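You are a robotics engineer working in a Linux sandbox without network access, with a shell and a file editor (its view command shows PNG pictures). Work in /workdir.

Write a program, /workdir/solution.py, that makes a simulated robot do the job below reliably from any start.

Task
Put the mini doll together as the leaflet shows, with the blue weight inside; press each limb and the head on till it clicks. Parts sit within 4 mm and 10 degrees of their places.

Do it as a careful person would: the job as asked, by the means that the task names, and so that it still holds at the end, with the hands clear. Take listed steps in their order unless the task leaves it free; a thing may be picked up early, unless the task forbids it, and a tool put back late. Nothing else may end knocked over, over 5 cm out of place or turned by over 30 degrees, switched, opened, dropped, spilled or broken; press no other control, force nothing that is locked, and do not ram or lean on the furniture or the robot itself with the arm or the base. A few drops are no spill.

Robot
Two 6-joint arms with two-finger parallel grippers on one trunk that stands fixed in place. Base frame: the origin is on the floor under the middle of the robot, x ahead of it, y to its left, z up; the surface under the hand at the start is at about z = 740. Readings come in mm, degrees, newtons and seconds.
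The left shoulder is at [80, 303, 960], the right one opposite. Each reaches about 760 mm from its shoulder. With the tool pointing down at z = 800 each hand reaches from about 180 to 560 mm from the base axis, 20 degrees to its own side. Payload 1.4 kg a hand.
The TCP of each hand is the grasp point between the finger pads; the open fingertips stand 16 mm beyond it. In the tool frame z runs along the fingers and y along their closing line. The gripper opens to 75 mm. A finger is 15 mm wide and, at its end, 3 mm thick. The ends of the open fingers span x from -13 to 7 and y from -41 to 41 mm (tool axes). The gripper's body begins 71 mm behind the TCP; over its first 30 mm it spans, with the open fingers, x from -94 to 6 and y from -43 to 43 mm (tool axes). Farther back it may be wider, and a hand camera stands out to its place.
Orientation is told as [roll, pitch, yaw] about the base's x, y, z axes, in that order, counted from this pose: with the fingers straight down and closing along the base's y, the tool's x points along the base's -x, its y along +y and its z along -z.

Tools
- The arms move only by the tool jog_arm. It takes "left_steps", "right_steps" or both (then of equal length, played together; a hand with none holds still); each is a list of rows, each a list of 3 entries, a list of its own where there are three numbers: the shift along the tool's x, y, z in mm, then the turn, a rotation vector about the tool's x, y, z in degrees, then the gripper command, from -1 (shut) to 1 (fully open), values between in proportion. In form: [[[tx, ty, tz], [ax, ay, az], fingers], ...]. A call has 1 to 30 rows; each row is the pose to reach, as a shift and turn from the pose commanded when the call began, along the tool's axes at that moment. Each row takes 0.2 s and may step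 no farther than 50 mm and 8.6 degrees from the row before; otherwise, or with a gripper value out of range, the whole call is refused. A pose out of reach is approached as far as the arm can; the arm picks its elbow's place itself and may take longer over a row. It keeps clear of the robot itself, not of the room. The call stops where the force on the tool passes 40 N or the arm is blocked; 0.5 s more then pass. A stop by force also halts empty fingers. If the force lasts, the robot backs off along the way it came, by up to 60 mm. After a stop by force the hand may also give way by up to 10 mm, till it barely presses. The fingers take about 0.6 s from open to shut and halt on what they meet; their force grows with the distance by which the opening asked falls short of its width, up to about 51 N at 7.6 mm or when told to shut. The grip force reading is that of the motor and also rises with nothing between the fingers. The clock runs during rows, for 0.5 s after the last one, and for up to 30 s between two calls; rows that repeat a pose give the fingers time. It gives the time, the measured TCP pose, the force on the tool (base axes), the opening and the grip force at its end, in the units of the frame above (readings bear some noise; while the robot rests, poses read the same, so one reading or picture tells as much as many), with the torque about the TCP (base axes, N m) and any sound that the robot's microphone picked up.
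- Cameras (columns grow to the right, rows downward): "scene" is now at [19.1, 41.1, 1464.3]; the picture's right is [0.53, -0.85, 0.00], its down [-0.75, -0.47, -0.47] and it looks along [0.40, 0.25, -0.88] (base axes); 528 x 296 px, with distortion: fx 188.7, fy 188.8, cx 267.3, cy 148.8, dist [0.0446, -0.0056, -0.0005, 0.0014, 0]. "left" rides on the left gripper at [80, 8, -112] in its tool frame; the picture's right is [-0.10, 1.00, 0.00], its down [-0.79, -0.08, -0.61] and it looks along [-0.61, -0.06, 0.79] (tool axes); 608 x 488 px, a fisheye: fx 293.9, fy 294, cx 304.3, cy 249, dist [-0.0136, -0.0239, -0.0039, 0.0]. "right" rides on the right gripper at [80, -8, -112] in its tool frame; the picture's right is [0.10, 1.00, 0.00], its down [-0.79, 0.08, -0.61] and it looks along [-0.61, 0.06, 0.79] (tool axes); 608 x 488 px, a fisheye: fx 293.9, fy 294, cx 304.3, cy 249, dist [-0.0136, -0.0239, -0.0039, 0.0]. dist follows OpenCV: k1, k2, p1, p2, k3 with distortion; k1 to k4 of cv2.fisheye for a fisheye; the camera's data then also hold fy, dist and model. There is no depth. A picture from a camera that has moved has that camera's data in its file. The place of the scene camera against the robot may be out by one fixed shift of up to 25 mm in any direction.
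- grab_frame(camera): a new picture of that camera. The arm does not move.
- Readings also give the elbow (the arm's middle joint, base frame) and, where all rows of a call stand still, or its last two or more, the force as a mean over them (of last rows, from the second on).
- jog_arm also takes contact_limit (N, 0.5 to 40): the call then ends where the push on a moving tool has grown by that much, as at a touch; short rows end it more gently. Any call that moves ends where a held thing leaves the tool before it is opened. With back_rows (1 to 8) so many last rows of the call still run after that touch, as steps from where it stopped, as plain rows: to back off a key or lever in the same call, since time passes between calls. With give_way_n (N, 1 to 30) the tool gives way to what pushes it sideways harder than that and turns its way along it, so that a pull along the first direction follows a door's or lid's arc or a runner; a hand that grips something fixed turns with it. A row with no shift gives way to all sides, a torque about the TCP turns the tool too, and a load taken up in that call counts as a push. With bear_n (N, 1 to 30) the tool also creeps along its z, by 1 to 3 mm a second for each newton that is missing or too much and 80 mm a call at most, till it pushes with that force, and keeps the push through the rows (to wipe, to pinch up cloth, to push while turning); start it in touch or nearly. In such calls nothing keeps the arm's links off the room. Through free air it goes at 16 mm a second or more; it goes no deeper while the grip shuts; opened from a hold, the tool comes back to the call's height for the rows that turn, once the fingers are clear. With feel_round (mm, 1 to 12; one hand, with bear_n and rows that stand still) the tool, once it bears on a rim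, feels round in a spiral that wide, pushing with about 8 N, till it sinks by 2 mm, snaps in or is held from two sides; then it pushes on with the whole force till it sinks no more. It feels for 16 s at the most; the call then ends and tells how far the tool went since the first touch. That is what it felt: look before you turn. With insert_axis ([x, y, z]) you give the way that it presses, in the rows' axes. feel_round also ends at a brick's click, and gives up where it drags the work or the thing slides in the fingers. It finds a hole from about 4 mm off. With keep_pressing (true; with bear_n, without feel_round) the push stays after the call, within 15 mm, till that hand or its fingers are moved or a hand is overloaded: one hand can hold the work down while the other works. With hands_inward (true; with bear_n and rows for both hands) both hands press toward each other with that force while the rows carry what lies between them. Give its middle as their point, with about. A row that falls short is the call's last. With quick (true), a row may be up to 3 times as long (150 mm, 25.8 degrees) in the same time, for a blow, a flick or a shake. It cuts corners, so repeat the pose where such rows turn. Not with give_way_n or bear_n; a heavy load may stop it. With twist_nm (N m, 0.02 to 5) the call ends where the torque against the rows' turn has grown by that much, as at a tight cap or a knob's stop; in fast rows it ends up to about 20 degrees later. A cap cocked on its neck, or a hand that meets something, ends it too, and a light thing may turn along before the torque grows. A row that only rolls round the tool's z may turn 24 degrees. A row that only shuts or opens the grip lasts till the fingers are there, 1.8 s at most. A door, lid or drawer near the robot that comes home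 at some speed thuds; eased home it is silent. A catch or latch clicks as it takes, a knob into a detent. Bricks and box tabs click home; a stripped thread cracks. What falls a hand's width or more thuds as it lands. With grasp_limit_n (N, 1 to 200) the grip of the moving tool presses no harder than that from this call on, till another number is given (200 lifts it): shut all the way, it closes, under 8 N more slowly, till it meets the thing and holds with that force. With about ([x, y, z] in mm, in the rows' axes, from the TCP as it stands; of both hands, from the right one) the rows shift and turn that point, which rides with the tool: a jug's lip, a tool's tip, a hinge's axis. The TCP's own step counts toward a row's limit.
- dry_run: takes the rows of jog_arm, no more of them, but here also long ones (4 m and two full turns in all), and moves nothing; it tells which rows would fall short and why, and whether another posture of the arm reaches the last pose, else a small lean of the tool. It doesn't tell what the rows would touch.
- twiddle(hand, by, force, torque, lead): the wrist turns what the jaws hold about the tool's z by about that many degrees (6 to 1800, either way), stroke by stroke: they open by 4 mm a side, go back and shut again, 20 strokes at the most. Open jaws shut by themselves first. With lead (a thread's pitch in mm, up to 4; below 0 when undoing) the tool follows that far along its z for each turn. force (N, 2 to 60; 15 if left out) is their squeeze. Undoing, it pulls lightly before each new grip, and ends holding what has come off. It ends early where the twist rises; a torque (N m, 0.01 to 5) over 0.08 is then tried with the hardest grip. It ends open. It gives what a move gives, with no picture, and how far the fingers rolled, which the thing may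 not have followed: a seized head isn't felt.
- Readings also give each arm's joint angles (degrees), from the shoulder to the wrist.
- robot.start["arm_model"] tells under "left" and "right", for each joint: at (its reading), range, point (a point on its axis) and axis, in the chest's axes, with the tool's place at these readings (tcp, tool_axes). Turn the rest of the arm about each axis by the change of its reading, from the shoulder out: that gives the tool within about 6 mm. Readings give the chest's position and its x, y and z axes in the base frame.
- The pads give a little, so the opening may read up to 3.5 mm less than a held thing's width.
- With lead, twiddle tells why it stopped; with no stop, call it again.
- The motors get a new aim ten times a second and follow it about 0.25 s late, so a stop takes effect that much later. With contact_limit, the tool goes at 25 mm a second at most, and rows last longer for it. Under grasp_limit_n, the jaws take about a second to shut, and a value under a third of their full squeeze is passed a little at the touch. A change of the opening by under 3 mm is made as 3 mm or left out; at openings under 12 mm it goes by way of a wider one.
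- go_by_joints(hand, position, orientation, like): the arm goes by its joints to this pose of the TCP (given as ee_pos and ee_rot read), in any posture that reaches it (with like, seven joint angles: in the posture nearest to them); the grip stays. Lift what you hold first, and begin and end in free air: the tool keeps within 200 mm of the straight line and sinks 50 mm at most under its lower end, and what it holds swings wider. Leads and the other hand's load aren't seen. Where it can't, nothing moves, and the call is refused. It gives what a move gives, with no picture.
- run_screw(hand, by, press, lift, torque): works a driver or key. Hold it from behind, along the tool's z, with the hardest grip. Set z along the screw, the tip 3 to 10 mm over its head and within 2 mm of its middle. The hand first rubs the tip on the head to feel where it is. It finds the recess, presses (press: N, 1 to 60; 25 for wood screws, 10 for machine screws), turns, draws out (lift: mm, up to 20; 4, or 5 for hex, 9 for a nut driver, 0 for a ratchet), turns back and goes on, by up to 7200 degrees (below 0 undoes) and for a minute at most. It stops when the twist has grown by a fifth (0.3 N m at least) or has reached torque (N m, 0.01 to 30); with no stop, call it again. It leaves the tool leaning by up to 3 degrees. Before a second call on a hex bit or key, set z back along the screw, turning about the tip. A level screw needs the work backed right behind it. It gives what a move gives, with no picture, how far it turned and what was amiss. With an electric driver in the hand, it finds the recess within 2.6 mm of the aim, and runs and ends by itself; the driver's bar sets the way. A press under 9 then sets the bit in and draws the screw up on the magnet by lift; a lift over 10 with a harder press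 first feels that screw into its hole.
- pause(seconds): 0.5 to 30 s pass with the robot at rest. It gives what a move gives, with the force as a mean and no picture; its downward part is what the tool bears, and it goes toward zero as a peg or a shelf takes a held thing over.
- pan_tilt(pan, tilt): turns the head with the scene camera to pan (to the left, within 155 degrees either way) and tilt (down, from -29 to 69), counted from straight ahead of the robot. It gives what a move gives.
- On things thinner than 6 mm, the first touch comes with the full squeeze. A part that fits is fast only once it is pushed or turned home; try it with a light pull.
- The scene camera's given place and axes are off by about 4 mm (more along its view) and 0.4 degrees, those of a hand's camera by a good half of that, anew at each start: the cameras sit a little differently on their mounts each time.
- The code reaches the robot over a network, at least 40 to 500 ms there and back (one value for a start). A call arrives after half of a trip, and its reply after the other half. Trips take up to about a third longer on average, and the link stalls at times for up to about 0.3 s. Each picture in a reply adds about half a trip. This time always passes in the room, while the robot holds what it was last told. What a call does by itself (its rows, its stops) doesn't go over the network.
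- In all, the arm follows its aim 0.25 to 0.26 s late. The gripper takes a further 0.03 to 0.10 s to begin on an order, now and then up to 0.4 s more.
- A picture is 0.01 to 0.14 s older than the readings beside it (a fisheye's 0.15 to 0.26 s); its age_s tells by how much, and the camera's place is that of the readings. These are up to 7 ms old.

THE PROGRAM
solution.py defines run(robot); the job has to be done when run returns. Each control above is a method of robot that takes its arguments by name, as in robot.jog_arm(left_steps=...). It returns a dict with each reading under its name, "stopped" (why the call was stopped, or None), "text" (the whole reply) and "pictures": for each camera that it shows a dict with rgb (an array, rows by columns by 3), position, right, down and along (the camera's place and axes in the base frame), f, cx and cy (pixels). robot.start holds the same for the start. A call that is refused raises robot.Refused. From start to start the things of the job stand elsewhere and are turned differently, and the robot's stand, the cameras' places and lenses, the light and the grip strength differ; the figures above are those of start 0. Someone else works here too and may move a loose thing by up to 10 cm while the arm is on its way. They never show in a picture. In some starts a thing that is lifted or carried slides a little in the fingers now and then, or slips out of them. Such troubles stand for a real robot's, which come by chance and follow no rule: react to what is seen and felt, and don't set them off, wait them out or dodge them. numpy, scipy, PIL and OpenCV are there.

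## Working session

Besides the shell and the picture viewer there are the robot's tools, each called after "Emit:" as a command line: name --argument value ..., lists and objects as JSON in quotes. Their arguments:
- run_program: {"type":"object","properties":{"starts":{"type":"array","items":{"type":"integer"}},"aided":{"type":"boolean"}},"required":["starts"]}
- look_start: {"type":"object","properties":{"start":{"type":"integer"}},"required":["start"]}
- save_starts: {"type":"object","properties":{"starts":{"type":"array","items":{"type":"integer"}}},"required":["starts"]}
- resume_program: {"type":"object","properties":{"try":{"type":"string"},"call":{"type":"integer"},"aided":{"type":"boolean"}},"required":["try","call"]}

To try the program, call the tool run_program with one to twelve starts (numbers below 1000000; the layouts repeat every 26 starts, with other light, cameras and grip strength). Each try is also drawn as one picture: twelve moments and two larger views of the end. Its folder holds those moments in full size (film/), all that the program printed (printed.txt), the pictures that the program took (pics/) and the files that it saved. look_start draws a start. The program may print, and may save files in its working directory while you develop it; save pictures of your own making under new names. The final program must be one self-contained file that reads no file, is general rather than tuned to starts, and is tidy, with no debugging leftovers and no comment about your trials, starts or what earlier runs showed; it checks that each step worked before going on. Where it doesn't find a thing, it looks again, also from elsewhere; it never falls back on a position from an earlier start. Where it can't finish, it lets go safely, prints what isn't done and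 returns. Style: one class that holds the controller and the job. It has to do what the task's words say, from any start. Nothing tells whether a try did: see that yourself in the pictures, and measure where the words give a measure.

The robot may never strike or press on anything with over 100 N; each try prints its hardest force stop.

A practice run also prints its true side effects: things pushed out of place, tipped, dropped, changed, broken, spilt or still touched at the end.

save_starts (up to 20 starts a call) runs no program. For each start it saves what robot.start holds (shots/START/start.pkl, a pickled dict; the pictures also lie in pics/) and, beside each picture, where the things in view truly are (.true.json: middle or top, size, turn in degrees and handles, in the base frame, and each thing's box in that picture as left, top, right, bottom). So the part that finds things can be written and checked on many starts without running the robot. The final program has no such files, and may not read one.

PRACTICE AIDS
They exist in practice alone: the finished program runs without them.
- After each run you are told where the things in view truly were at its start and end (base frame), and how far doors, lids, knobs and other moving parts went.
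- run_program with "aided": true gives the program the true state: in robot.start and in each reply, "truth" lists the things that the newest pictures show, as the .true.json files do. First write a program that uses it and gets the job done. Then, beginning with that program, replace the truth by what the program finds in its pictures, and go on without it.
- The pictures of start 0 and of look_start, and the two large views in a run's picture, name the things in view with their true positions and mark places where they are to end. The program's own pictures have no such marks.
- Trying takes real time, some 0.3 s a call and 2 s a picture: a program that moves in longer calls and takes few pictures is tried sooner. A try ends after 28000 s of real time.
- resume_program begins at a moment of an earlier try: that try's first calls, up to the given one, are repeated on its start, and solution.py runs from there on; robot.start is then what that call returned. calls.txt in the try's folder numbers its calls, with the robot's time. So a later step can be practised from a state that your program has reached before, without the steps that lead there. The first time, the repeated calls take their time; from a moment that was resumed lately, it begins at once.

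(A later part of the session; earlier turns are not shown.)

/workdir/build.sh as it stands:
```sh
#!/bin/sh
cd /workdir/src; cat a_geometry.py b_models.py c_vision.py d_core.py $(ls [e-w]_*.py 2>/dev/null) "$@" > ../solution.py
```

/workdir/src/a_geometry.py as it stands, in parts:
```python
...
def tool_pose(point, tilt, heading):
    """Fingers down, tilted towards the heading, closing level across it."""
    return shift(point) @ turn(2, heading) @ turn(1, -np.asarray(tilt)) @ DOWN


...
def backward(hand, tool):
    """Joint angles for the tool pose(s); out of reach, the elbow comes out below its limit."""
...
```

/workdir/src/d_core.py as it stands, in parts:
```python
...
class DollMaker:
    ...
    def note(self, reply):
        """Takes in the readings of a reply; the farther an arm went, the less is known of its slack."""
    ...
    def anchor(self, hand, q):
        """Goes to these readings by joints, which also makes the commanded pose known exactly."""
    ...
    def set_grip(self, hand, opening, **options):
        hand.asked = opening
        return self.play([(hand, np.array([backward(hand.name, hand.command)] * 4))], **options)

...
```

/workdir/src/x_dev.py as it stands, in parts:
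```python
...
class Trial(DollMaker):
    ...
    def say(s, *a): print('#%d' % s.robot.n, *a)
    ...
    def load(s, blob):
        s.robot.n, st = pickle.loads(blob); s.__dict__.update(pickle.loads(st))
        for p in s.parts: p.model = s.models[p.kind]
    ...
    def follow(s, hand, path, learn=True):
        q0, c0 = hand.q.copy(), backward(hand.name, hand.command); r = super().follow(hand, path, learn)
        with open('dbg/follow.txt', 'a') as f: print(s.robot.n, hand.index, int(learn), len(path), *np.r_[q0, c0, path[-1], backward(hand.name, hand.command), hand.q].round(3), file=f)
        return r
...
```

```bash
cd /workdir; cat src/c_vision.py; cat src/d_core.py
```

```text
# -------------------------------------------------------------------- vision

FOCAL = 294.0      # misfits are counted in pixels of a hand camera


def soft(x):
    return 1 / (1 + np.exp(-np.clip(x, -30, 30)))


def table_colour(rgb):
    """Median colour of the green table top, or None where too little of it shows."""
    small = cv2.blur(rgb, (5, 5))[::3, ::3].astype(float)
    green = (small[..., 1] > 1.05 * small[..., [0, 2]].max(2)) & (small[..., 1] > 50)
    if green.sum() < 500:
        return None
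    return np.median(small[green] / small[green][:, 1:2], 0) * np.median(small[green][:, 1])


def camera_pose(picture):
    z = unit(picture["along"])
    x = unit(np.cross(picture["down"], z))
    pose = shift(picture["position"])
    pose[:3, :3] = np.c_[x, np.cross(z, x), z]
    return pose


def make_view(picture, table):
    """Lens data and, for each colour of the parts, how much each pixel looks like it."""
    view = Record(focal=np.array([picture["f"], picture["fy"]]), centre=np.array([picture["cx"], picture["cy"]]),
                  lens=picture["dist"], fisheye=picture["model"] == "fisheye", rgb=picture["rgb"])
    image = (picture["rgb"] * (np.array([0.84, 1, 0.84]) * table[1] / table)).astype(np.float32)
    r, g, b = cv2.split(image)
    view.tone = cv2.merge([0.12 * (r + g + b), r - g, 0.5 * (g - b)])
    r, g, b = cv2.split(cv2.GaussianBlur(image, (0, 0), 0.7))
    red, blue = np.log((r + 4) / (g + 4)), np.log((b + 4) / (g + 4))
    light = (r + g + b) / np.float32(2.68 * table[1])
    skin = soft((red - 0.27) / 0.04) * soft((-blue - 0.14) / 0.05)
    grey = soft((0.2 - red) / 0.04) * soft((red + 0.085) / 0.02) * soft((blue + 0.28) / 0.05)
    view.like = {
        SKIN: skin,
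        HAIR: np.maximum(skin, soft((red - 0.1) / 0.05) * soft((1 - light) / 0.1) * soft((-blue - 0.05) / 0.05)),
        WHITE: grey * soft((light - 0.55) / 0.08) * soft((0.12 - blue) / 0.04),
        BLUE: soft((blue - 0.03) / 0.035) * soft((-red - 0.14) / 0.04),
        TEAL: soft((-red - 0.3) / 0.035) * soft((blue + 0.2) / 0.04) * soft((0.1 - blue) / 0.04),
        HOLE: np.clip(0.3 - 0.9 * np.log(light + 0.02), 0, 3) * soft((red - 0.1) / 0.05)}
    view.green = (soft((-red - 0.06) / 0.025) * soft((-blue - 0.04) / 0.03) * soft((red + 0.36) / 0.03)
                  * soft((light - 0.13) / 0.03))
    view.pink = soft((red - 0.27) / 0.04) * soft((blue + 0.08) / 0.03)
    view.dark = grey * soft((0.62 - light) / 0.06)
    view.black = grey * soft((0.42 - light) / 0.05)
    return view


def project(view, p):
    """Pixels of points in the camera frame."""
    k, xy, z = view.lens, p[..., :2], p[..., 2:]
    if view.fisheye:
        r = norm(xy)[..., None] + 1e-9
        t = np.arctan2(r, z)
        xy = xy / r * np.where(t < 1.45, t * np.polyval([*k[3::-1], 1], t * t), 9)
    else:
        xy = np.clip(xy / np.maximum(z, 1e-3), -3, 3)
        x, y = xy[..., :1], xy[..., 1:]
        r2 = x * x + y * y
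        xy = xy * np.polyval([k[4], k[1], k[0], 1], r2) + np.concatenate(
            [2 * k[2] * x * y + k[3] * (r2 + 2 * x * x), k[2] * (r2 + 2 * y * y) + 2 * k[3] * x * y], -1)
    return view.centre + view.focal * xy


def in_picture(view, uv, border=1):
    inside = ((uv > border) & (uv < np.array(view.green.shape[::-1]) - 1 - border)).all(-1)
    return inside & (norm(uv - view.centre) < 301 - border) if view.fisheye else inside


def sample(image, uv):
    if uv.ndim == 2:
        return sample(image, uv[:, None])[:, 0]
    uv = uv.astype(np.float32)
    return cv2.remap(image, uv[..., 0], uv[..., 1], cv2.INTER_LINEAR)


def cast_on_model(model, pose, rays):
    """Distance and colour of what the camera's rays first hit of a part."""
    eye, rays = inverse(pose)[:3, 3], rays @ pose[:3, :3]
    distance, colour = np.full(len(rays), np.inf), np.zeros(len(rays), np.uint8)
    middle = rays @ (model.middle - eye)
    near = np.flatnonzero(norm(model.middle - eye) ** 2 - middle ** 2 < model.radius ** 2)
    if len(near):
        t = middle[near, None] + np.arange(-model.radius, model.radius, 1.2)
        index = ((eye - model.corner + t[..., None] * rays[near, None]) / VOXEL).astype(int)
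        index = np.clip(index, 0, np.array(model.voxels.shape) - 1)
        hits = model.voxels[index[..., 0], index[..., 1], index[..., 2]] * (t > 0)
        first = np.arange(len(near)), (hits > 0).argmax(1)
        colour[near] = hits[first]
        distance[near] = np.where(hits[first] > 0, t[first], np.inf)
    return distance, colour


def cast_on_hulls(hulls, rays):
    """Distance at which the camera's rays first enter one of these convex bodies."""
    distance = np.full(len(rays), np.inf)
    for planes in hulls:
        slope = rays @ planes[:, :3].T + 1e-12
        t = -planes[:, 3] / slope
        enter, leave = np.where(slope < 0, t, -np.inf).max(1), np.where(slope > 0, t, np.inf).min(1)
        distance = np.where((enter < leave) & (enter > 0), np.minimum(distance, enter), distance)
    return distance


def outline(view, model, pose, around):
    """The points of a part's outline and markings that should show at this pose."""
    sight = model.point - inverse(pose)[:3, 3]
    facing1, facing2 = (sight * model.normal1).sum(1), (sight * model.normal2).sum(1)
    marking = (model.colour1 != model.colour2) & (facing1 < 0) & (facing2 < 0)
    k = np.flatnonzero(((facing1 * facing2 < 0) | marking) & (model.length > 0.15))
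    facing1, facing2, marking, sight = facing1[k], facing2[k], marking[k], unit(sight[k])
    colour1, colour2, across = model.colour1[k], model.colour2[k], model.across[k]

    tangent = unit(np.cross(across, model.normal1[k] + model.normal2[k]))
    sideways = np.cross(tangent, sight)
    sideways *= np.sign((sideways * across).sum(1) * np.where((colour1 == WHITE) | (colour2 == HOLE), -1, 1))[:, None]
    outward = np.abs(facing2)[:, None] * model.normal1[k] + np.abs(facing1)[:, None] * model.normal2[k]
    outward = unit(np.where(marking[:, None], sideways, outward))
    hole = (colour1 == HOLE) | (colour2 == HOLE)
    colour = np.where(marking, np.where(hole, HOLE, SKIN), np.where(facing1 < 0, colour1, colour2))
    length = model.length[k] * np.abs((tangent * np.cross(outward, sight)).sum(1))

    point, outward = apply(pose, model.point[k]), outward @ pose[:3, :3].T
    depth, rays = norm(point), unit(point + 1.3 * outward)
    distance, behind = np.full(len(k), np.inf), np.zeros(len(k), int)
    for other, place in [(model, pose)] + around.parts:
        d, c = cast_on_model(other, place, rays)
        behind, distance = np.where(d < distance, c, behind), np.minimum(distance, d)
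    alike = (behind == colour) | (np.isin(behind, (SKIN, HAIR, HOLE)) & np.isin(colour, (SKIN, HAIR)))
    swap = (colour == WHITE) & (behind == SKIN)
    colour, behind = np.where(swap, SKIN, colour), np.where(swap, WHITE, behind)
    outward[swap] *= -1
    frontal = -np.maximum(facing1, facing2) / depth > 0.25
    shows = np.where(marking, (distance > depth - 5) & ((behind == WHITE) | hole) & frontal,
                     (distance > depth - 1.5) & ~alike)
    shows &= (cast_on_hulls(around.hulls, rays) > depth) & in_picture(view, project(view, point), 6)
    return Record(local=model.point[k][shows], point=point[shows], outward=outward[shows], colour=colour[shows],
                  behind=behind[shows], length=np.minimum(length * FOCAL / depth, 4)[shows])


def find_edges(view, line, reach):
    """Seeks the edge within so many pixels of each outline point; notes its plane and how sure it is."""
    sight = unit(line.point)
    steps = np.arange(-reach - 5, reach + 5.01, 0.5)
    uv = project(view, sight[:, None] + steps[:, None] * line.outward[:, None] / FOCAL)
    like = np.zeros(uv.shape[:2], np.float32)
    for colour in np.unique(line.colour):
        like[line.colour == colour] = sample(view.like[colour], uv[line.colour == colour])
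    tone, inside = sample(view.tone, uv), in_picture(view, uv)
    rows, j = np.arange(len(sight)), np.arange(8, len(steps) - 8)

    def mean(values, first, last):
        return sum(values[:, j + t] for t in range(first, last + 1)) / (last - first + 1)

    change = mean(tone, -4, -2) - mean(tone, 2, 4)
    score = np.clip(mean(like, -6, -3) - mean(like, 3, 6), 0, 1) * inside[:, j - 8] * inside[:, j + 8]
    score = score * norm(change) / (norm(change) + 15)
    best = (score * np.exp(-0.5 * (steps[j] / (reach + 1)) ** 2)).argmax(1)
    slope = np.einsum("ijk,ik->ij", tone[:, :-2] - tone[:, 2:], unit(change[rows, best]))
    window = j[best, None] + np.arange(-3, 4)
    window = window[rows, slope[rows[:, None], window - 1].argmax(1), None] + np.arange(-3, 4)
    slope = slope[rows[:, None], window - 1]
    slope = np.clip(slope - 0.4 * slope.max(1, keepdims=True), 0, None) + 1e-9
    line.offset = (slope * steps[window]).sum(1) / slope.sum(1)
    line.plane = line.outward - line.offset[:, None] / FOCAL * sight
    finger = np.where((line.behind == WHITE)[:, None], sample(view.black, uv), sample(view.dark, uv))
    line.clear = 1 - mean(finger, 3, 8)[rows, best]
    line.sure = np.clip((score[rows, best] * line.clear - 0.15) / 0.3, 0, 1)


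def fit_part(view, model, expected, spread, around, start=None, reaches=(8, 5, 3, 2, 2)):
    """Pose in the camera frame at which a part's outline lies on the picture's edges.

    Twists are taken about the part's middle. Besides the pose, the result holds what
    the picture alone says there (information, gradient) and the share that matches.
    """
    pose = expected if start is None else start
    prior = np.linalg.inv(spread)
    anchor = apply(expected, model.middle)
    for reach in reaches:
        line = outline(view, model, pose, around)
        if len(line.point) < 8:
            return Record(pose=pose, match=0.0, shown=0.0, matched=0.0, oddness=0.0)
        find_edges(view, line, reach)
        scale = max(0.4, reach / 4)
        for power in (1, 1.5, 1.5, None):
            point, middle = apply(pose, line.local), apply(pose, model.middle)
            slope = FOCAL / norm(point)[:, None] * line.plane
            misfit = (slope * point).sum(1)
            slope = np.c_[slope, np.cross(point - middle, slope) * RAD]
            weight = line.sure * line.length / (1 + (misfit / scale) ** 2) ** (power or 1.5) / (6 * scale ** 2)
            information, gradient = slope.T @ (slope * weight[:, None]), slope.T @ (weight * misfit)
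            away = twist_about(anchor, pose @ inverse(expected))
            if power:
                pose = about(middle, -np.linalg.solve(information + prior, gradient + prior @ away)) @ pose
    shown = (line.length * np.maximum(line.clear, 0.3)).sum()
    matched = (line.sure * line.length * np.exp(-(misfit / 1.5) ** 2)).sum()
    return Record(pose=pose, information=information, gradient=gradient, shown=shown, matched=matched,
                  match=matched / (shown + 1e-9), oddness=away @ prior @ away)


# ------------------------------------------------------------------- the job

KINDS = ("torso", "head", "weight", "leg", "leg", "left arm", "right arm", "soother")
STATES = 36 + 6 * len(KINDS)
SLACK = np.array([1.3] * 3 + [0.35] * 3)       # what joint offsets leave unexplained of a hand's pose
REST = {kind: np.eye(4) for kind in KINDS}     # how a part lies on the table
REST["leg"] = shift(0, 0, 13.6)
for _name, _s in SIDE.items():
    REST[_name + " arm"] = shift(0, 0, 12.4) @ turn(1, 3.5) @ turn(0, 3.4 * _s)


class DollMaker:
    """Keeps one Kalman estimate of the arms' errors and the parts' poses, and works by it."""

    def __init__(self, robot):
        self.robot = robot
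        self.models = build_models()
        self.covariance = np.zeros((STATES, STATES))
        self.parts = [Record(kind=kind, model=self.models[kind], slot=slice(36 + 6 * i, 42 + 6 * i), pose=None,
                             parent=None, fit=None, index=i) for i, kind in enumerate(KINDS)]
        self.torso, self.head, self.weight = self.parts[:3]
        self.soother = self.parts[-1]
        self.hands = [Record(name=name, slot=slice(18 * i, 18 * i + 18), q=None, offsets=np.zeros(6),
                             slack=np.eye(4), asked=OPEN, bias=np.zeros(6), band=DEAD_BAND.copy(),
                             table=None, index=i) for i, name in enumerate(SIDE)]
        self.note(robot.start)
        for hand in self.hands:
            hand.command = forward(hand.name, hand.q)
            hand.mount = inverse(hand.command) @ camera_pose(robot.start["pictures"][hand.name])
            self.covariance[hand.slot, hand.slot] = np.diag(
                np.r_[[1.4] * 3, [2.8] * 3, SLACK, [1.6] * 3, [0.25] * 3] ** 2)

    def other(self, hand):
        return self.hands[1 - hand.index]

    # -------------------------------------------------------------- estimate

    def note(self, reply):
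        """Takes in the readings of a reply; the farther an arm went, the less is known of its slack."""
        for hand in self.hands:
            if hand.name + "_ee_pos" not in reply:
                continue
            roll, pitch, yaw = reply[hand.name + "_ee_rot"]
            q = backward(hand.name, shift(reply[hand.name + "_ee_pos"])
                         @ turn(2, yaw) @ turn(1, pitch) @ turn(0, roll) @ DOWN)
            if hand.q is not None:
                kept = np.exp(-norm(q - hand.q) / 120)
                k = np.arange(6, 12) + hand.slot.start
                hand.slack = pose_of(kept * twist_of(hand.slack))
                self.covariance[k] *= kept
                self.covariance[:, k] *= kept
                self.covariance[k, k] += (1 - kept ** 2) * SLACK ** 2
            hand.q = q
            hand.opening = reply[hand.name + "_grip_width"]
            hand.force = np.array(reply[hand.name + "_contact_force"])
        return reply

    def locate(self, thing, camera=False):
        """Pose of a hand, its camera or a part, and how it moves with the estimate."""
        if thing is None:
            return np.eye(4), np.zeros((6, STATES))
        if hasattr(thing, "kind"):
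            pose, moves = self.locate(thing.parent)
            pose = pose @ thing.pose
            moves[:, thing.slot] += adjoint(pose)
            return pose, moves
        tool, moves = self.where(thing), np.zeros((6, STATES))
        pose = tool @ thing.mount if camera else tool
        moves[:, thing.slot] = np.hstack([joint_twists(thing.name, thing.q + thing.offsets),
                                          adjoint(tool), adjoint(pose) * camera])
        return pose, moves

    def where(self, thing):
        if thing is None:
            return np.eye(4)
        if hasattr(thing, "kind"):
            return self.where(thing.parent) @ thing.pose
        return forward(thing.name, thing.q + thing.offsets) @ thing.slack

    def update(self, moves, information, gradient):
        """Kalman step for a measure that depends on the estimate by moves; gives the measure's change."""
        cross = self.covariance @ moves.T
        gain = cross @ np.linalg.inv(np.eye(len(moves)) + information @ moves @ cross)
        step = -gain @ gradient
        self.covariance -= gain @ information @ cross.T
        self.covariance = (self.covariance + self.covariance.T) / 2
        for hand in self.hands:
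            offsets, slack, mount = step[hand.slot].reshape(3, 6)
            hand.offsets = hand.offsets + offsets
            hand.slack, hand.mount = hand.slack @ pose_of(slack), hand.mount @ pose_of(mount)
        for part in self.known():
            part.pose = part.pose @ pose_of(step[part.slot])
        return moves @ step

    def known(self):
        return [part for part in self.parts if part.pose is not None]

    def loosen(self, part, mm, degrees):
        """The part may have moved by about so much (numbers or triples in its own axes)."""
        lever = adjoint(shift(part.model.middle))
        spread = np.r_[np.broadcast_to(mm, 3), np.broadcast_to(degrees, 3)]
        self.covariance[part.slot, part.slot] += lever @ np.diag(spread ** 2.0) @ lever.T

    def assume(self, part, parent, pose, mm, degrees):
        """Starts the estimate of a part anew."""
        part.parent, part.pose = parent, pose
        self.covariance[part.slot] = self.covariance[:, part.slot] = 0
        self.loosen(part, mm, degrees)

    def hand_over(self, part, parent):
        """From now on the part rides with this hand or part, or with none."""
        (pose, moves), (base, base_moves) = self.locate(part), self.locate(parent)
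        change = np.eye(STATES)
        change[part.slot] = adjoint(inverse(pose)) @ (moves - base_moves)
        self.covariance = change @ self.covariance @ change.T
        part.parent, part.pose = parent, inverse(base) @ pose

    def put_on_table(self, part):
        """Tells the estimate that the part rests on the table."""
        for _ in range(2):
            pose, moves = self.locate(part)
            foot = pose @ inverse(REST[part.kind])
            misfit = np.array([foot[2, 3] - TABLE, -foot[1, 2] / RAD, foot[0, 2] / RAD])
            information = np.diag(1 / np.array([0.4, *[2.0 if part.kind[-3:] in ("leg", "arm") else 0.4] * 2]) ** 2)
            self.update((adjoint(shift(-foot[:3, 3])) @ moves)[2:5], information, information @ misfit)

    # --------------------------------------------------------------- looking

    def snapshot(self, hand):
        picture = self.note(self.robot.grab_frame(camera=hand.name))["pictures"][hand.name]
        colour = table_colour(picture["rgb"])
        if colour is not None:
            hand.table = colour if hand.table is None else 0.6 * hand.table + 0.4 * colour
        view = make_view(picture, hand.table if hand.table is not None else np.array([100, 120, 100.0]))
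        view.hand = hand
        return view

    def surroundings(self, view, part):
        """The other parts and the hands, in the frame of this view's camera."""
        to_camera = inverse(self.where(view.hand) @ view.hand.mount)
        return Record(parts=[(p.model, to_camera @ self.where(p)) for p in self.known() if p is not part],
                      hulls=[planes @ inverse(to_camera @ self.where(hand)) for hand in self.hands
                             for planes in hand_hulls(hand.opening)])

    def expectation(self, view, part):
        """Pose of the part in the camera frame, and how its twist about its middle moves with the estimate."""
        (camera, camera_moves), (pose, moves) = self.locate(view.hand, camera=True), self.locate(part)
        seen = inverse(camera) @ pose
        return seen, adjoint(inverse(camera @ shift(apply(seen, part.model.middle)))) @ (moves - camera_moves)

    def match(self, view, part, tries=1):
        """Best fit of the part around where it is expected; several starts where that is unsure."""
        expected, moves = self.expectation(view, part)
        middle = apply(expected, part.model.middle)
        spread = moves @ self.covariance @ moves.T + np.diag([0.3] * 3 + [0.5] * 3) ** 2
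        wobble = np.sqrt(np.trace(spread[:3, :3]) + np.trace(spread[3:, 3:]) * (0.6 * part.model.radius * RAD) ** 2)
        reach = np.clip(1.5 * wobble * FOCAL / norm(middle), 5, 30)
        reaches = [r for r in (30, 20, 13, 8, 5, 3, 2, 2) if r <= reach]
        around = self.surroundings(view, part)
        random = np.random.default_rng(0)
        best = None
        for k in range(max(tries, int(reach / 5))):
            start = about(middle, random.multivariate_normal(np.zeros(6), spread) * (k > 0)) @ expected
            fit = fit_part(view, part.model, expected, spread, around, start, reaches)
            fit.merit = fit.match * min(1, fit.shown / 40) - 0.004 * fit.oddness
            if best is None or fit.merit > best.merit:
                best = fit
            if best.match > 0.85 and best.shown > 60 and best.oddness < 20:
                break
        return best

    def absorb(self, view, part, fit):
        """Updates the estimate with a fit, allowing for what is wrong in models and lenses."""
        expected, moves = self.expectation(view, part)
        middle = apply(fit.pose, part.model.middle)
        doubt = np.diag([0.1] * 3 + [0.3] * 3) ** 2
        doubt[:3, :3] += 0.004 ** 2 * np.outer(middle, middle)
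        damping = np.linalg.inv(np.eye(6) + fit.information @ doubt)
        information, away = damping @ fit.information, twist_about(middle, expected @ inverse(fit.pose))
        away += self.update(moves, information, damping @ fit.gradient + information @ away)
        part.pose = (inverse(self.where(part.parent)) @ self.where(view.hand) @ view.hand.mount
                     @ about(middle, away) @ fit.pose)

    def look(self, hand, *wanted):
        """Takes a picture and refines every part in it; tells whether the wanted parts are as expected."""
        view = self.snapshot(hand)
        to_camera = inverse(self.where(hand) @ hand.mount)
        middles = {p.index: apply(to_camera @ self.where(p), p.model.middle) for p in self.known()}
        for part in sorted(self.known(), key=lambda p: norm(middles[p.index]) / p.model.radius):
            part.fit, needed = None, any(part is p for p in wanted)
            middle = middles[part.index]
            if needed or (norm(middle) < 420 and in_picture(view, project(view, middle), 10)):
                part.fit = self.match(view, part, 3 if needed else 1)
                part.fit.good = part.fit.match > 0.55 and part.fit.matched > 25 and part.fit.oddness < 45
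                if part.fit.good:
                    self.absorb(view, part, part.fit)
        self.view = view
        return all(part.fit.good for part in wanted)

    # ---------------------------------------------------------------- moving

    def joints_for(self, hand, tool):
        """The readings at which the tool truly has this pose."""
        return backward(hand.name, tool @ inverse(hand.slack)) - hand.offsets

    def play(self, plans, **options):
        """Commands rows of joint angles, given as (hand, rows); False where the robot stopped by itself."""
        count = max(len(rows) for _, rows in plans)
        paths = [np.vstack([backward(hand.name, hand.command), rows] + [rows[-1:]] * (count - len(rows)))
                 for hand, rows in plans]
        while True:
            poses = [forward(hand.name, path) for (hand, _), path in zip(plans, paths)]
            steps = np.array([[twist_of(m) for m in inverse(p[:-1]) @ p[1:]] for p in poses])
            long = np.flatnonzero(((norm(steps[..., :3]) > 46) | (norm(steps[..., 3:]) > 8)).any(0))
            if not len(long):
                break
            paths = [np.insert(path, long + 1, (path[long] + path[long + 1]) / 2, 0) for path in paths]
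        self.sounds = ""
        for first in range(1, len(paths[0]), 30):
            steps = {}
            for (hand, _), path in zip(plans, poses):
                twists = [twist_of(m) for m in inverse(hand.command) @ path[first:first + 30]]
                steps[hand.name + "_steps"] = [[t[:3].tolist(), t[3:].tolist(), float(2 * hand.asked / OPEN - 1)]
                                               for t in twists]
                hand.command = path[first:first + 30][-1]
            reply = self.note(self.robot.jog_arm(**steps, **options))
            self.sounds += reply["text"]
            if reply["stopped"]:
                for hand, _ in plans:
                    hand.command = forward(hand.name, hand.q)
                return False
        return True

    def against_friction(self, hand, path):
        """Commands that make the joints follow this path of readings although they lag."""
        moving = np.diff(np.vstack([hand.q, path]), axis=0)
        way = np.where(np.abs(moving) > 0.01, np.sign(moving), 0)
        rows = path + hand.bias + way * hand.band
        return np.vstack([rows, rows[-1:], rows[-1:]]), way[-1]

    def follow(self, hand, path, learn=True):
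        """Moves along a path of readings; in free air, learns the joints' lag from where they end."""
        rows, way = self.against_friction(hand, path)
        done = self.play([(hand, rows)])
        if done and learn:
            short = np.clip(path[-1] - hand.q, -0.6, 0.6) * np.abs(way)
            hand.bias = np.clip(hand.bias + 0.5 * short, -2, 2)
            hand.band = np.clip(hand.band + 0.12 * way * short, 0.1, 1.5)
        return done

    def slide(self, hand, *goals, step=12.0, learn=True):
        """Moves the tool in straight lines through these poses."""
        poses = [self.where(hand)]
        for goal in goals:
            way = twist_of(inverse(poses[-1]) @ goal)
            poses += list(between(poses[-1], goal, int(max(norm(way[:3]), 3 * norm(way[3:])) / step) + 1))
        return self.follow(hand, self.joints_for(hand, np.array(poses[1:])), learn)

    def settle(self, hand, goal, within=0.6, point=(0, 0, 0)):
        """Creeps up on a pose till this point of the tool is within so much; the wrist does the fine part."""
        for _ in range(8):
            tool = self.where(hand)
            centre = apply(tool, point)
            miss = twist_about(centre, goal @ inverse(tool))
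            if norm(miss[:3]) < within and norm(miss[3:]) < 2 * within:
                return True
            moves = adjoint(shift(-centre)) @ joint_twists(hand.name, hand.q + hand.offsets)
            weights = np.array([1, 1, 1, 0.5, 0.5, 0.5])
            step = np.linalg.solve(moves.T * weights ** 2 @ moves + 0.01 * np.eye(6), moves.T * weights ** 2 @ miss)
            free = np.abs(step) > [0.15, 0.2, 0.15, 0, 0, 0]
            step[~free] = 0
            step[free] = np.linalg.lstsq(moves[:, free] * weights[:, None], miss * weights, rcond=1e-3)[0]
            if not self.follow(hand, (hand.q + step * (np.abs(step) > 0.04))[None]):
                break
        return False

    def anchor(self, hand, q):
        """Goes to these readings by joints, which also makes the commanded pose known exactly."""
        tool = forward(hand.name, q)
        r = tool @ DOWN
        angles = np.array([np.arctan2(r[2, 1], r[2, 2]), -np.arcsin(r[2, 0]), np.arctan2(r[1, 0], r[0, 0])]) / RAD
        self.note(self.robot.go_by_joints(hand=hand.name, position=tool[:3, 3].tolist(),
                                          orientation=angles.tolist(), like=np.insert(q, 2, 0).tolist()))
        hand.command, hand.bias = tool, np.zeros(6)

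    def set_grip(self, hand, opening, **options):
        hand.asked = opening
        return self.play([(hand, np.array([backward(hand.name, hand.command)] * 4))], **options)

    def loaded(self, hand, q, force, point):
        """Command at which the soft arm, standing at q, puts this force on a point."""
        moves = adjoint(shift(-point)) @ joint_twists(hand.name, q + hand.offsets)
        return q + hand.bias + moves[:3].T @ force / RAD / 1000 / STIFFNESS
```

```bash
cd /workdir; cat src/x_dev.py src/e7.py; cat dev/show.py; cat runs/010_start13/calls.txt | tail -30; ls runs; ls start0 start0/pics
```

```text
import pickle, time, os
np.set_printoptions(precision=2, suppress=True, linewidth=190)


def true_pose(t):
    c = np.array(t['centre'], float); n = t['name'].split()[-1]
    if n in ('torso', 'head'):
        return n, shift(c[0], c[1], TABLE) @ turn(2, t['yaw'] - 90) @ shift(-2.2 * (n == 'head'), 0, 0)
    if n == 'leg':
        return n, shift(c[0], c[1], TABLE) @ turn(2, t['yaw'] + 173.3) @ shift(-40, 0, 0) @ REST[n]
    if n == 'arm':
        n, s = ('left arm', 1) if t['tilt'] == 94 else ('right arm', -1)
        return n, shift(c[0], c[1], TABLE) @ turn(2, t['yaw'] + 90 * s) @ shift(-22.5, 20 * s, 0) @ REST[n]
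    return n, shift(c[0], c[1], TABLE)


class Counting:
    def __init__(s, robot):
        s.r = robot; s.start = robot.start; s.Refused = robot.Refused; s.n = 0; s.last = robot.start; s.truth = robot.start.get('truth')
    def __getattr__(s, k):
        def f(**kw):
            s.n += 1; s.last = getattr(s.r, k)(**kw)
            if s.last.get('truth'): s.truth = s.last['truth']
            if s.last.get('stopped'): print('#%d STOPPED' % s.n, s.last['stopped'])
            extra = [l for l in s.last['text'].split('\n') if not l.startswith(('left', 'right', 'clock', 'chest', 'head pan'))]
            if extra and k != 'grab_frame': print('#%d' % s.n, k, extra)
            return s.last
        return f


class Trial(DollMaker):
    quiet = False
    def __init__(s, robot):
        super().__init__(Counting(robot)); os.makedirs('dbg', exist_ok=True)
    def say(s, *a): print('#%d' % s.robot.n, *a)
    def state(s):
        return pickle.dumps({k: v for k, v in s.__dict__.items() if k not in ('robot', 'models', 'view')}, 4)
    def dump(s, name):
        for p in s.parts: p.model = None
        open('dbg/%s.pkl' % name, 'wb').write(pickle.dumps((s.robot.n, s.state())))
        for p in s.parts: p.model = s.models[p.kind]
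    def load(s, blob):
        s.robot.n, st = pickle.loads(blob); s.__dict__.update(pickle.loads(st))
        for p in s.parts: p.model = s.models[p.kind]
    def snapshot(s, hand):
        v = super().snapshot(hand); s.dump('%04d' % s.robot.n)
        pickle.dump(dict(s.robot.last['pictures'][hand.name], rgb=cv2.imencode('.png', v.rgb)[1], hand=hand.name), open('dbg/%04d.pic' % s.robot.n, 'wb'))
        return v
    def draw(s, view):
        k = 2; im = cv2.resize((255 * (view.rgb / 255.) ** .7).astype(np.uint8), None, fx=k, fy=k, interpolation=cv2.INTER_CUBIC)
        for p in s.known():
            l = outline(view, p.model, s.expectation(view, p)[0], s.surroundings(view, p))
            if len(l.point) < 3: continue
            find_edges(view, l, 3)
            for uv, q, o in zip(project(view, l.point), l.sure, l.offset):
                cv2.circle(im, tuple(np.round(uv * k + .5).astype(int).tolist()), 1, (80, 80, 255) if q < .3 else (0, 255, 0) if abs(o) < 1 else (255, 0, 0), -1)
        cv2.imwrite('dbg/%04d_%s.jpg' % (s.robot.n, view.hand.name), im[..., ::-1])
    def look(s, hand, *wanted, **kw):
        r = super().look(hand, *wanted, **kw); s.draw(s.view)
        s.say('look', hand.name, r, ' '.join('%s%s:%.2f/%d/%d' % ('' if p.fit.good else '!', p.kind.replace(' ', '')[:5], p.fit.match, p.fit.shown, p.fit.oddness) for p in s.known() if p.fit and p.fit.shown > 15))
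        return r
    def settle(s, hand, goal, within=0.6, point=(0, 0, 0)):
        n = s.robot.n; r = super().settle(hand, goal, within, point)
        if not s.quiet or not r: s.say('settle', hand.name, r, s.robot.n - n, twist_about(apply(s.where(hand), point), goal @ inverse(s.where(hand))), 'bias', hand.bias, 'band', hand.band)
        return r
    def follow(s, hand, path, learn=True):
        q0, c0 = hand.q.copy(), backward(hand.name, hand.command); r = super().follow(hand, path, learn)
        with open('dbg/follow.txt', 'a') as f: print(s.robot.n, hand.index, int(learn), len(path), *np.r_[q0, c0, path[-1], backward(hand.name, hand.command), hand.q].round(3), file=f)
        return r
    def from_truth(s, things):
        for t in things:
            k, P = true_pose(t)
            for p in s.parts:
                if p.kind == k and (p.pose is None or norm(p.pose[:3, 3] - P[:3, 3]) < 20):
                    if p.pose is None: s.assume(p, None, P, 2, 3); s.put_on_table(p)
                    break


def run(robot):
    s = Trial(robot); L, R = s.hands
    s.from_truth(robot.start['truth'])
    home = {h.name: backward(h.name, tool_pose((330, 300 * SIDE[h.name], 980), 15, -25 * SIDE[h.name])) for h in s.hands}
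    def jm(h, q):
        n = int(np.abs(q - h.q).max() / 6) + 1; s.follow(h, np.linspace(h.q, q, n + 1)[1:])
    for h in s.hands: s.anchor(h, home[h.name]); print(home[h.name] - h.q)
    for h in s.hands:
        g = SIDE[h.name]
        for p, t, a in (((400, 180 * g, 930), 10, -25 * g), ((440, 60 * g, 900), 20, -35 * g)):
            jm(h, s.joints_for(h, tool_pose(p, t, a))); s.snapshot(h); s.from_truth(s.robot.truth); s.look(h)
        jm(h, home[h.name]); print(h.offsets)
    def up(M, d): return shift(0, 0, d) @ M
    def pick(h, part, G, opening=OPEN):
        h.asked = opening
        jm(h, s.joints_for(h, up(s.where(part) @ G, 100))); s.look(h, part)
        s.slide(h, up(s.where(part) @ G, 30)); s.look(h, part)
        s.slide(h, s.where(part) @ G, step=6); s.settle(h, s.where(part) @ G, 1); s.look(h, part); s.settle(h, s.where(part) @ G, .7)
        s.set_grip(h, 0); s.hand_over(part, h); s.loosen(part, 1.5, 4); s.look(h, part)
        s.say('gripped', part.kind, h.opening, twist_of(G @ part.pose))
    def release(h, part, opening=OPEN):
        s.set_grip(h, opening); s.hand_over(part, None); s.loosen(part, 1.5, 3); s.put_on_table(part); s.look(h, part)
    torso = s.torso
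    print('torso', twist_of(s.where(torso)))
    G = tool_pose((0, 0, 62), 25, -90)
    if abs(wrap(azimuth(-(s.where(torso) @ G)[:3, 0]) + 15)) > 90: G = tool_pose((0, 0, 62), 25, 90)
    print(s.joints_for(L, s.where(torso) @ G))
    pick(L, torso, G); s.slide(L, up(s.where(L), 70))
    site = shift(470, -20, TABLE) @ turn(2, 180)
    M = site @ inverse(torso.pose); print(s.joints_for(L, M))
    jm(L, s.joints_for(L, up(M, 70))); s.slide(L, up(M, 6)); s.look(L, torso); M = site @ inverse(torso.pose); s.settle(L, up(M, 4), 1); s.slide(L, up(M, -2), learn=False)
    release(L, torso); s.slide(L, up(s.where(L), 100)); jm(L, home['left'])
    s.say('torso at', twist_of(s.where(torso)))
    leg = min(s.parts[3:5], key=lambda p: p.pose[1, 3])
    pick(R, leg, tool_pose((44, 0, 5.0), 46, 180), 50); s.slide(R, up(s.where(R), 60)); s.look(R, leg); s.say('in hand', twist_of(leg.pose))
    def limb_goal(d): return s.where(torso) @ HIP[1] @ shift(d, 0, 0) @ inverse(leg.pose)
    jm(R, s.joints_for(R, up(limb_goal(70), 50)))
    H = tool_pose((0, -3, 45), 56, 90); print(s.joints_for(L, s.where(torso) @ H))
    L.asked = OPEN; jm(L, s.joints_for(L, up(s.where(torso) @ H @ shift(0, 0, -70), 60))); s.slide(L, s.where(torso) @ H @ shift(0, 0, -60)); s.look(L, torso)
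    s.slide(L, s.where(torso) @ H, step=8); s.settle(L, s.where(torso) @ H, 1); s.look(L, torso); s.settle(L, s.where(torso) @ H, .6)
    s.set_grip(L, 0); s.loosen(torso, 1, 2); s.look(L, torso); s.say('holder', L.opening, twist_of(s.where(torso)))
    s.slide(R, limb_goal(30)); s.look(R, torso, leg); s.look(L, torso)
    tip = leg.pose[:3, 3]
    s.slide(R, limb_goal(11), step=4); s.settle(R, limb_goal(11), .5, tip); s.look(R, torso, leg); s.look(L, torso); s.settle(R, limb_goal(11), .4, tip)
    def rel(): return twist_of(inverse(s.where(torso) @ HIP[1]) @ s.where(leg))
    s.dump('ready'); s.say('ready', rel())
    qL = L.q.copy()
    for d in (8, 6, 4, 2, 0):
        s.slide(R, limb_goal(d), step=1, learn=False); s.say('d', d, rel(), R.force)
    s.loosen(leg, .5, 1); s.loosen(torso, .5, 1); s.look(R, torso, leg); s.look(L, torso); s.say('seen', rel())
    qR = s.joints_for(R, limb_goal(0)); seat = s.where(torso) @ HIP[1]; ax = -seat[:3, 0]; pt = seat[:3, 3]; base = s.where(torso)[:3, 3]
    f0 = 0
    for f in (2, 4, 6, 8, 10, 12, 14, 16, 18, 20, 23, 26):
        fs = np.r_[np.linspace(f0, f, 4)[1:], f, f]; f0 = f
        ok = s.play([(R, np.array([s.loaded(R, qR, ax * x, pt) for x in fs])), (L, np.array([s.loaded(L, qL, -ax * x * .8, pt) + s.loaded(L, qL, -UP * min(10, 2 * x), base) - qL - L.bias for x in fs]))])
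        s.say('f', f, rel(), R.force, L.force, 'dqL', L.q - qL, 'dqR', R.q - qR)
        if f % 4 == 0: s.loosen(leg, .7, 1.5); s.loosen(torso, 1, 1.5); s.look(R, torso, leg); s.look(L, torso); s.say('seen', rel())
        if not ok or 'click' in s.sounds or norm(rel()[:3]) > 14: break
    fs = np.linspace(f, 0, 8)
    s.play([(R, np.array([s.loaded(R, qR, ax * x, pt) for x in fs])), (L, np.array([s.loaded(L, qL, -ax * x * .8, pt) + s.loaded(L, qL, -UP * min(10, 2 * x), base) - qL - L.bias for x in fs]))])
    s.loosen(leg, .7, 1.5); s.loosen(torso, 1, 1.5); s.look(R, torso, leg); s.look(L, torso); s.say('unloaded', rel())
    s.set_grip(R, 50); s.hand_over(leg, None); s.loosen(leg, 1, 3); s.look(R, torso, leg); s.say('released', rel())
    s.slide(R, up(s.where(R), 80)); s.set_grip(L, OPEN); s.slide(L, s.where(L) @ shift(0, 0, -70)); s.loosen(leg, 1, 2); s.loosen(torso, 1, 2); s.look(R); s.look(L); s.say('end', rel())
    print(s.robot.truth); s.dump('end')
import sys,glob,cv2,numpy as np
run=glob.glob('/workdir/runs/%s*'%sys.argv[1])[0];ims=[];z=None
for a in sys.argv[2:]:
    if a.startswith('z'): z=[int(x) for x in a[1:].split(',')];continue
    f=sorted(glob.glob(run+'/**/%04d_*.jpg'%int(a),recursive=True))
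    if not f: print('no',a);continue
    im=cv2.imread(f[0])
    im=im[z[1]*2-z[2]*2:z[1]*2+z[2]*2,z[0]*2-z[2]*2:z[0]*2+z[2]*2] if z else im[:,120:1096]
    im=cv2.resize(im,(600,600),interpolation=cv2.INTER_AREA);cv2.putText(im,f[0].split('/')[-1][:-4],(5,20),0,.7,(0,255,255),2);ims.append(im)
n=2 if len(ims) in(2,4) else min(3,len(ims))
while len(ims)%n: ims.append(ims[0]*0)
cv2.imwrite('/workdir/tmp/a.png',np.vstack([np.hstack(ims[i:i+n]) for i in range(0,len(ims),n)]))
105 146.9 s jog_arm
106 148.3 s jog_arm
107 149.6 s jog_arm
108 150.9 s jog_arm
109 152.8 s jog_arm
110 154.9 s jog_arm
111 157.2 s jog_arm
112 159.5 s jog_arm
113 162.0 s jog_arm
114 162.2 s grab_frame
115 162.6 s grab_frame
116 164.6 s jog_arm
117 166.3 s jog_arm
118 166.5 s grab_frame
119 166.9 s grab_frame
120 168.9 s jog_arm
121 170.6 s jog_arm
122 170.8 s grab_frame
123 171.2 s grab_frame
124 173.8 s jog_arm
125 176.7 s jog_arm
126 176.9 s grab_frame
127 177.3 s grab_frame
128 179.4 s jog_arm
129 179.5 s grab_frame
130 182.4 s jog_arm
131 184.1 s jog_arm
132 186.3 s jog_arm
133 186.5 s grab_frame
134 187.1 s grab_frame
002_start1
004_start3
005_start0
006_start16
006_start2
007_start16
008_start0
009_start13
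010_start13
start0:
pics

start0/pics:
000_left.json
000_left.png
000_right.json
000_right.png
000_scene.json
000_scene.png
```

View /workdir/runs/010_start13/film.png

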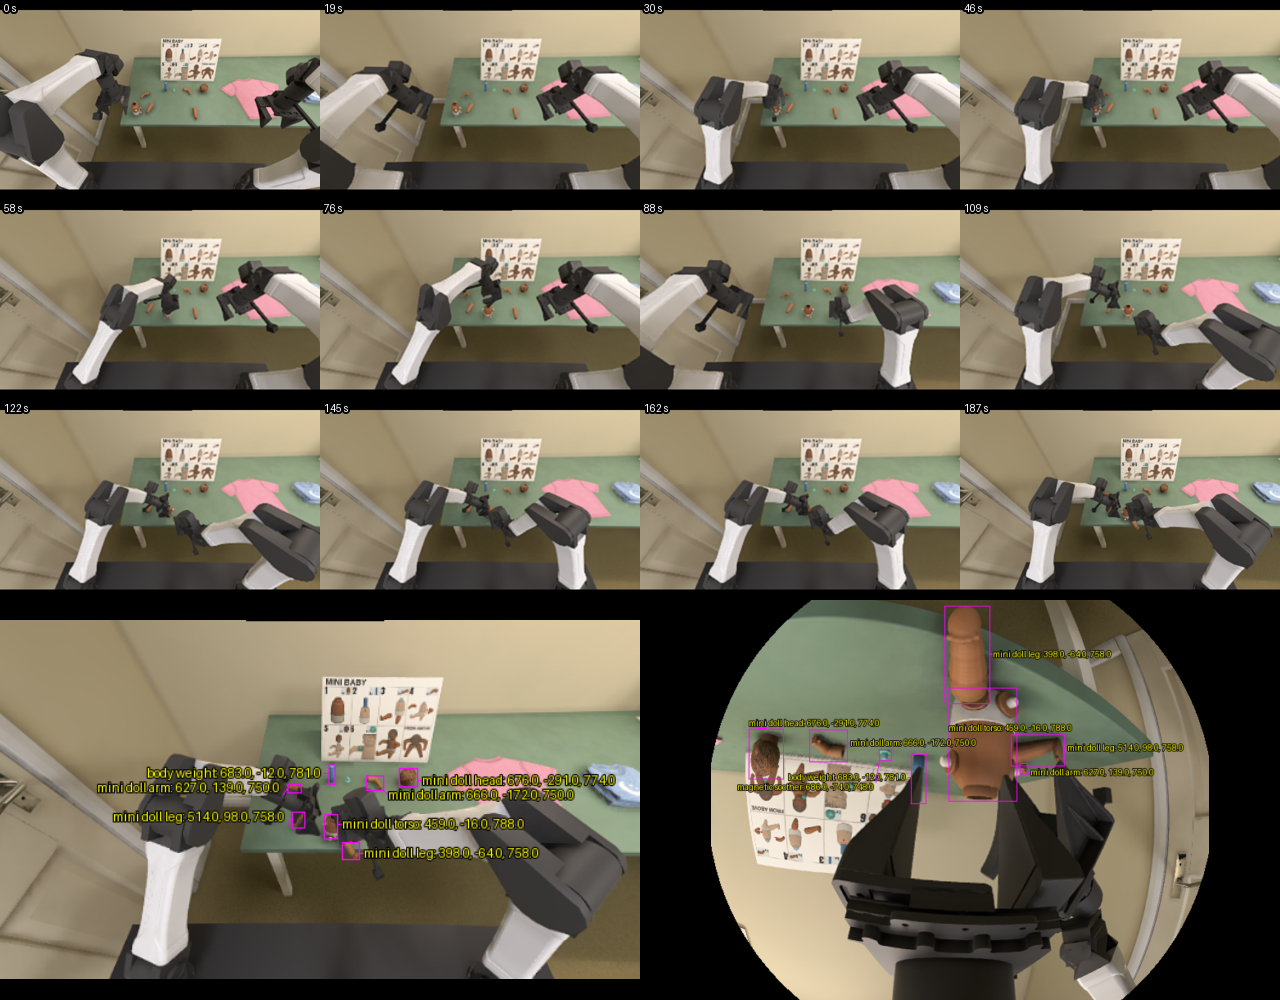

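```bash
cd /workdir; python3 dev/show.py 010 97 103 114 122 123 134
```

```text
(no output)
```

View /workdir/tmp/a.png

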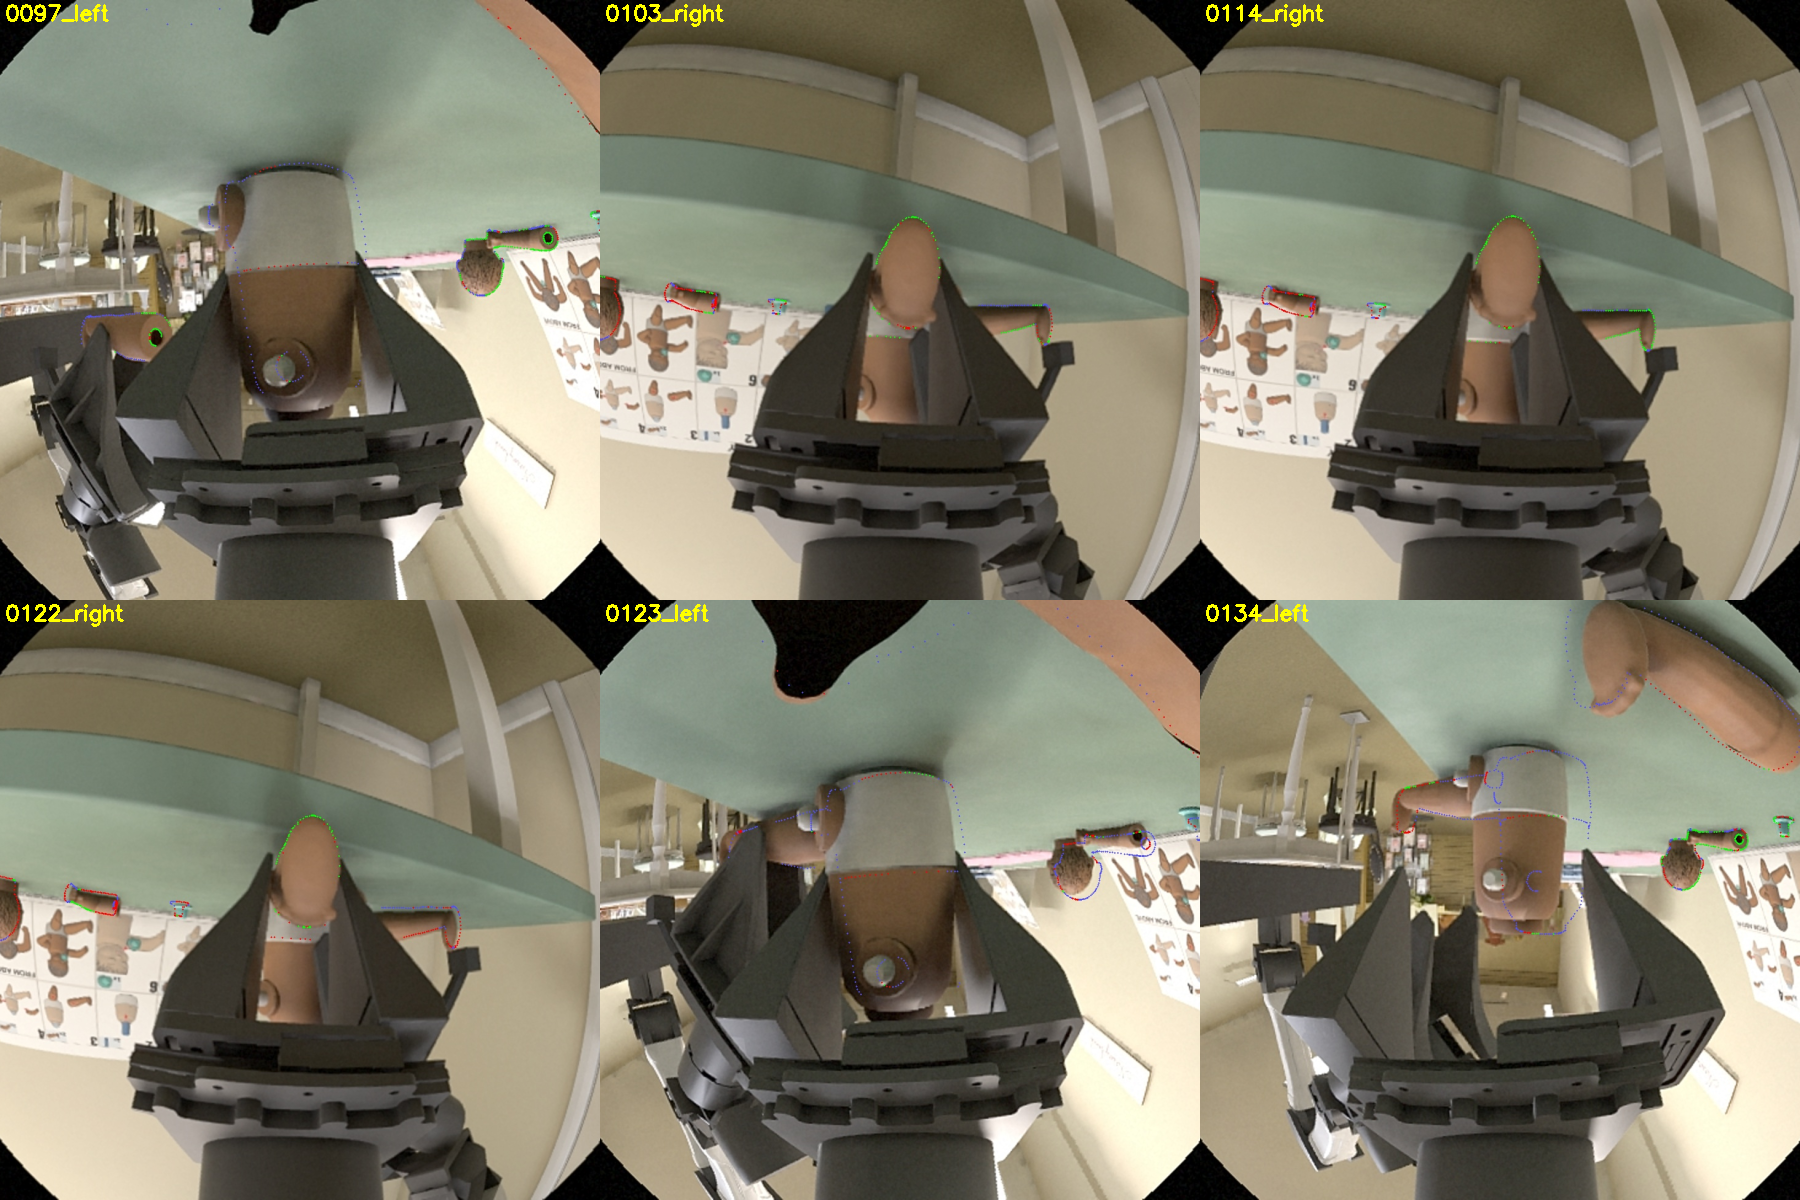

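```bash
cd /workdir; python3 - <<'E'
import pickle
L=pickle.load(open('tmp/layouts.pkl','rb'))
print(type(L))
for k in range(26):
    v=L[k]
    print(k, ' '.join('%s(%d,%d,%d)'%(t['name'].split()[-1][:3]+('L' if t.get('tilt')==94 else ''),t['centre'][0],t['centre'][1],t['yaw']) for t in v))
E
cat > src/e8.py <<'E'


def run(robot):
    s = Trial(robot); L, R = s.hands
    def jm(h, q):
        n = int(np.abs(q - h.q).max() / 6) + 1; s.follow(h, np.linspace(h.q, q, n + 1)[1:])
    h = R; h.asked = 0
    s.anchor(h, backward('right', tool_pose((430, -230, 900), 10, 10)))
    s.set_grip(h, 0)
    def raw(rows, **kw):
        try:
            r = s.note(s.robot.jog_arm(right_steps=[[list(map(float, t)), [0, 0, 0], -1] for t in rows], **kw))
        except robot.Refused as e:
            print('refused', e); return True
        s.say(rows[-1], kw, r['right_ee_pos'], r['right_contact_force'], r['clock']); return r['stopped']
    def touch():
        s.anchor(h, backward('right', tool_pose((430, -230, 800), 0, 10)))
        for k in range(20):
            raw([(0, 0, 5)] * 2)
            if h.force[2] > 5: break
    def off():
        raw([(0, 0, -20), (0, 0, -40), (0, 0, -60), (0, 0, -80)])
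    touch(); print('plain small steps')
    for k in range(14):
        if raw([(0, 0, 1), (0, 0, 2), (0, 0, 3), (0, 0, 3)]) or h.force[2] > 28: break
    off(); touch(); print('plain long')
    raw([(0, 0, 2 * k) for k in range(1, 18)])
    off(); touch(); print('give way')
    raw([(0, 0, 2 * k) for k in range(1, 18)], give_way_n=30)
    off(); touch(); print('contact limit')
    raw([(0, 0, 2 * k) for k in range(1, 18)], contact_limit=40)
    off(); touch(); print('bear')
    raw([(0, 0, 0)] * 15, bear_n=20, keep_pressing=True)
    raw([(0, 0, 0)] * 3)
    raw([(0, 0, 0)] * 15, bear_n=20, keep_pressing=True)
    raw([(k, 0, 0) for k in range(1, 16)], bear_n=20, keep_pressing=True)
    raw([(k, 0, 0) for k in range(1, 16)], bear_n=20, keep_pressing=True)
    raw([(-2 * k, 0, 0) for k in range(1, 16)], bear_n=20, keep_pressing=True)
    raw([(0, 0, 0)] * 15, bear_n=20, keep_pressing=True, insert_axis=[0, 0.5, 1])
    raw([(0, 0, 0)] * 15, bear_n=10, keep_pressing=True)
    raw([(0, 0, 0)] * 15, bear_n=10)
    off()
E
./build.sh x_dev.py e8.py
```

```text
<class 'dict'>
0 tor(356,137,31) wei(318,423,127) leg(373,279,-21) leg(387,-19,19) arm(528,319,-172) armL(573,56,-159) hea(477,162,-143) soo(275,152,-89)
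1 tor(461,117,145) wei(426,59,68) leg(330,115,80) leg(597,-57,70) arm(459,245,-102) armL(511,25,-137) hea(654,-128,-146) soo(606,50,26)Traceback (most recent call last):
  File "<stdin>", line 6, in <module>
  File "<stdin>", line 6, in <genexpr>
KeyError: 'yaw'
```

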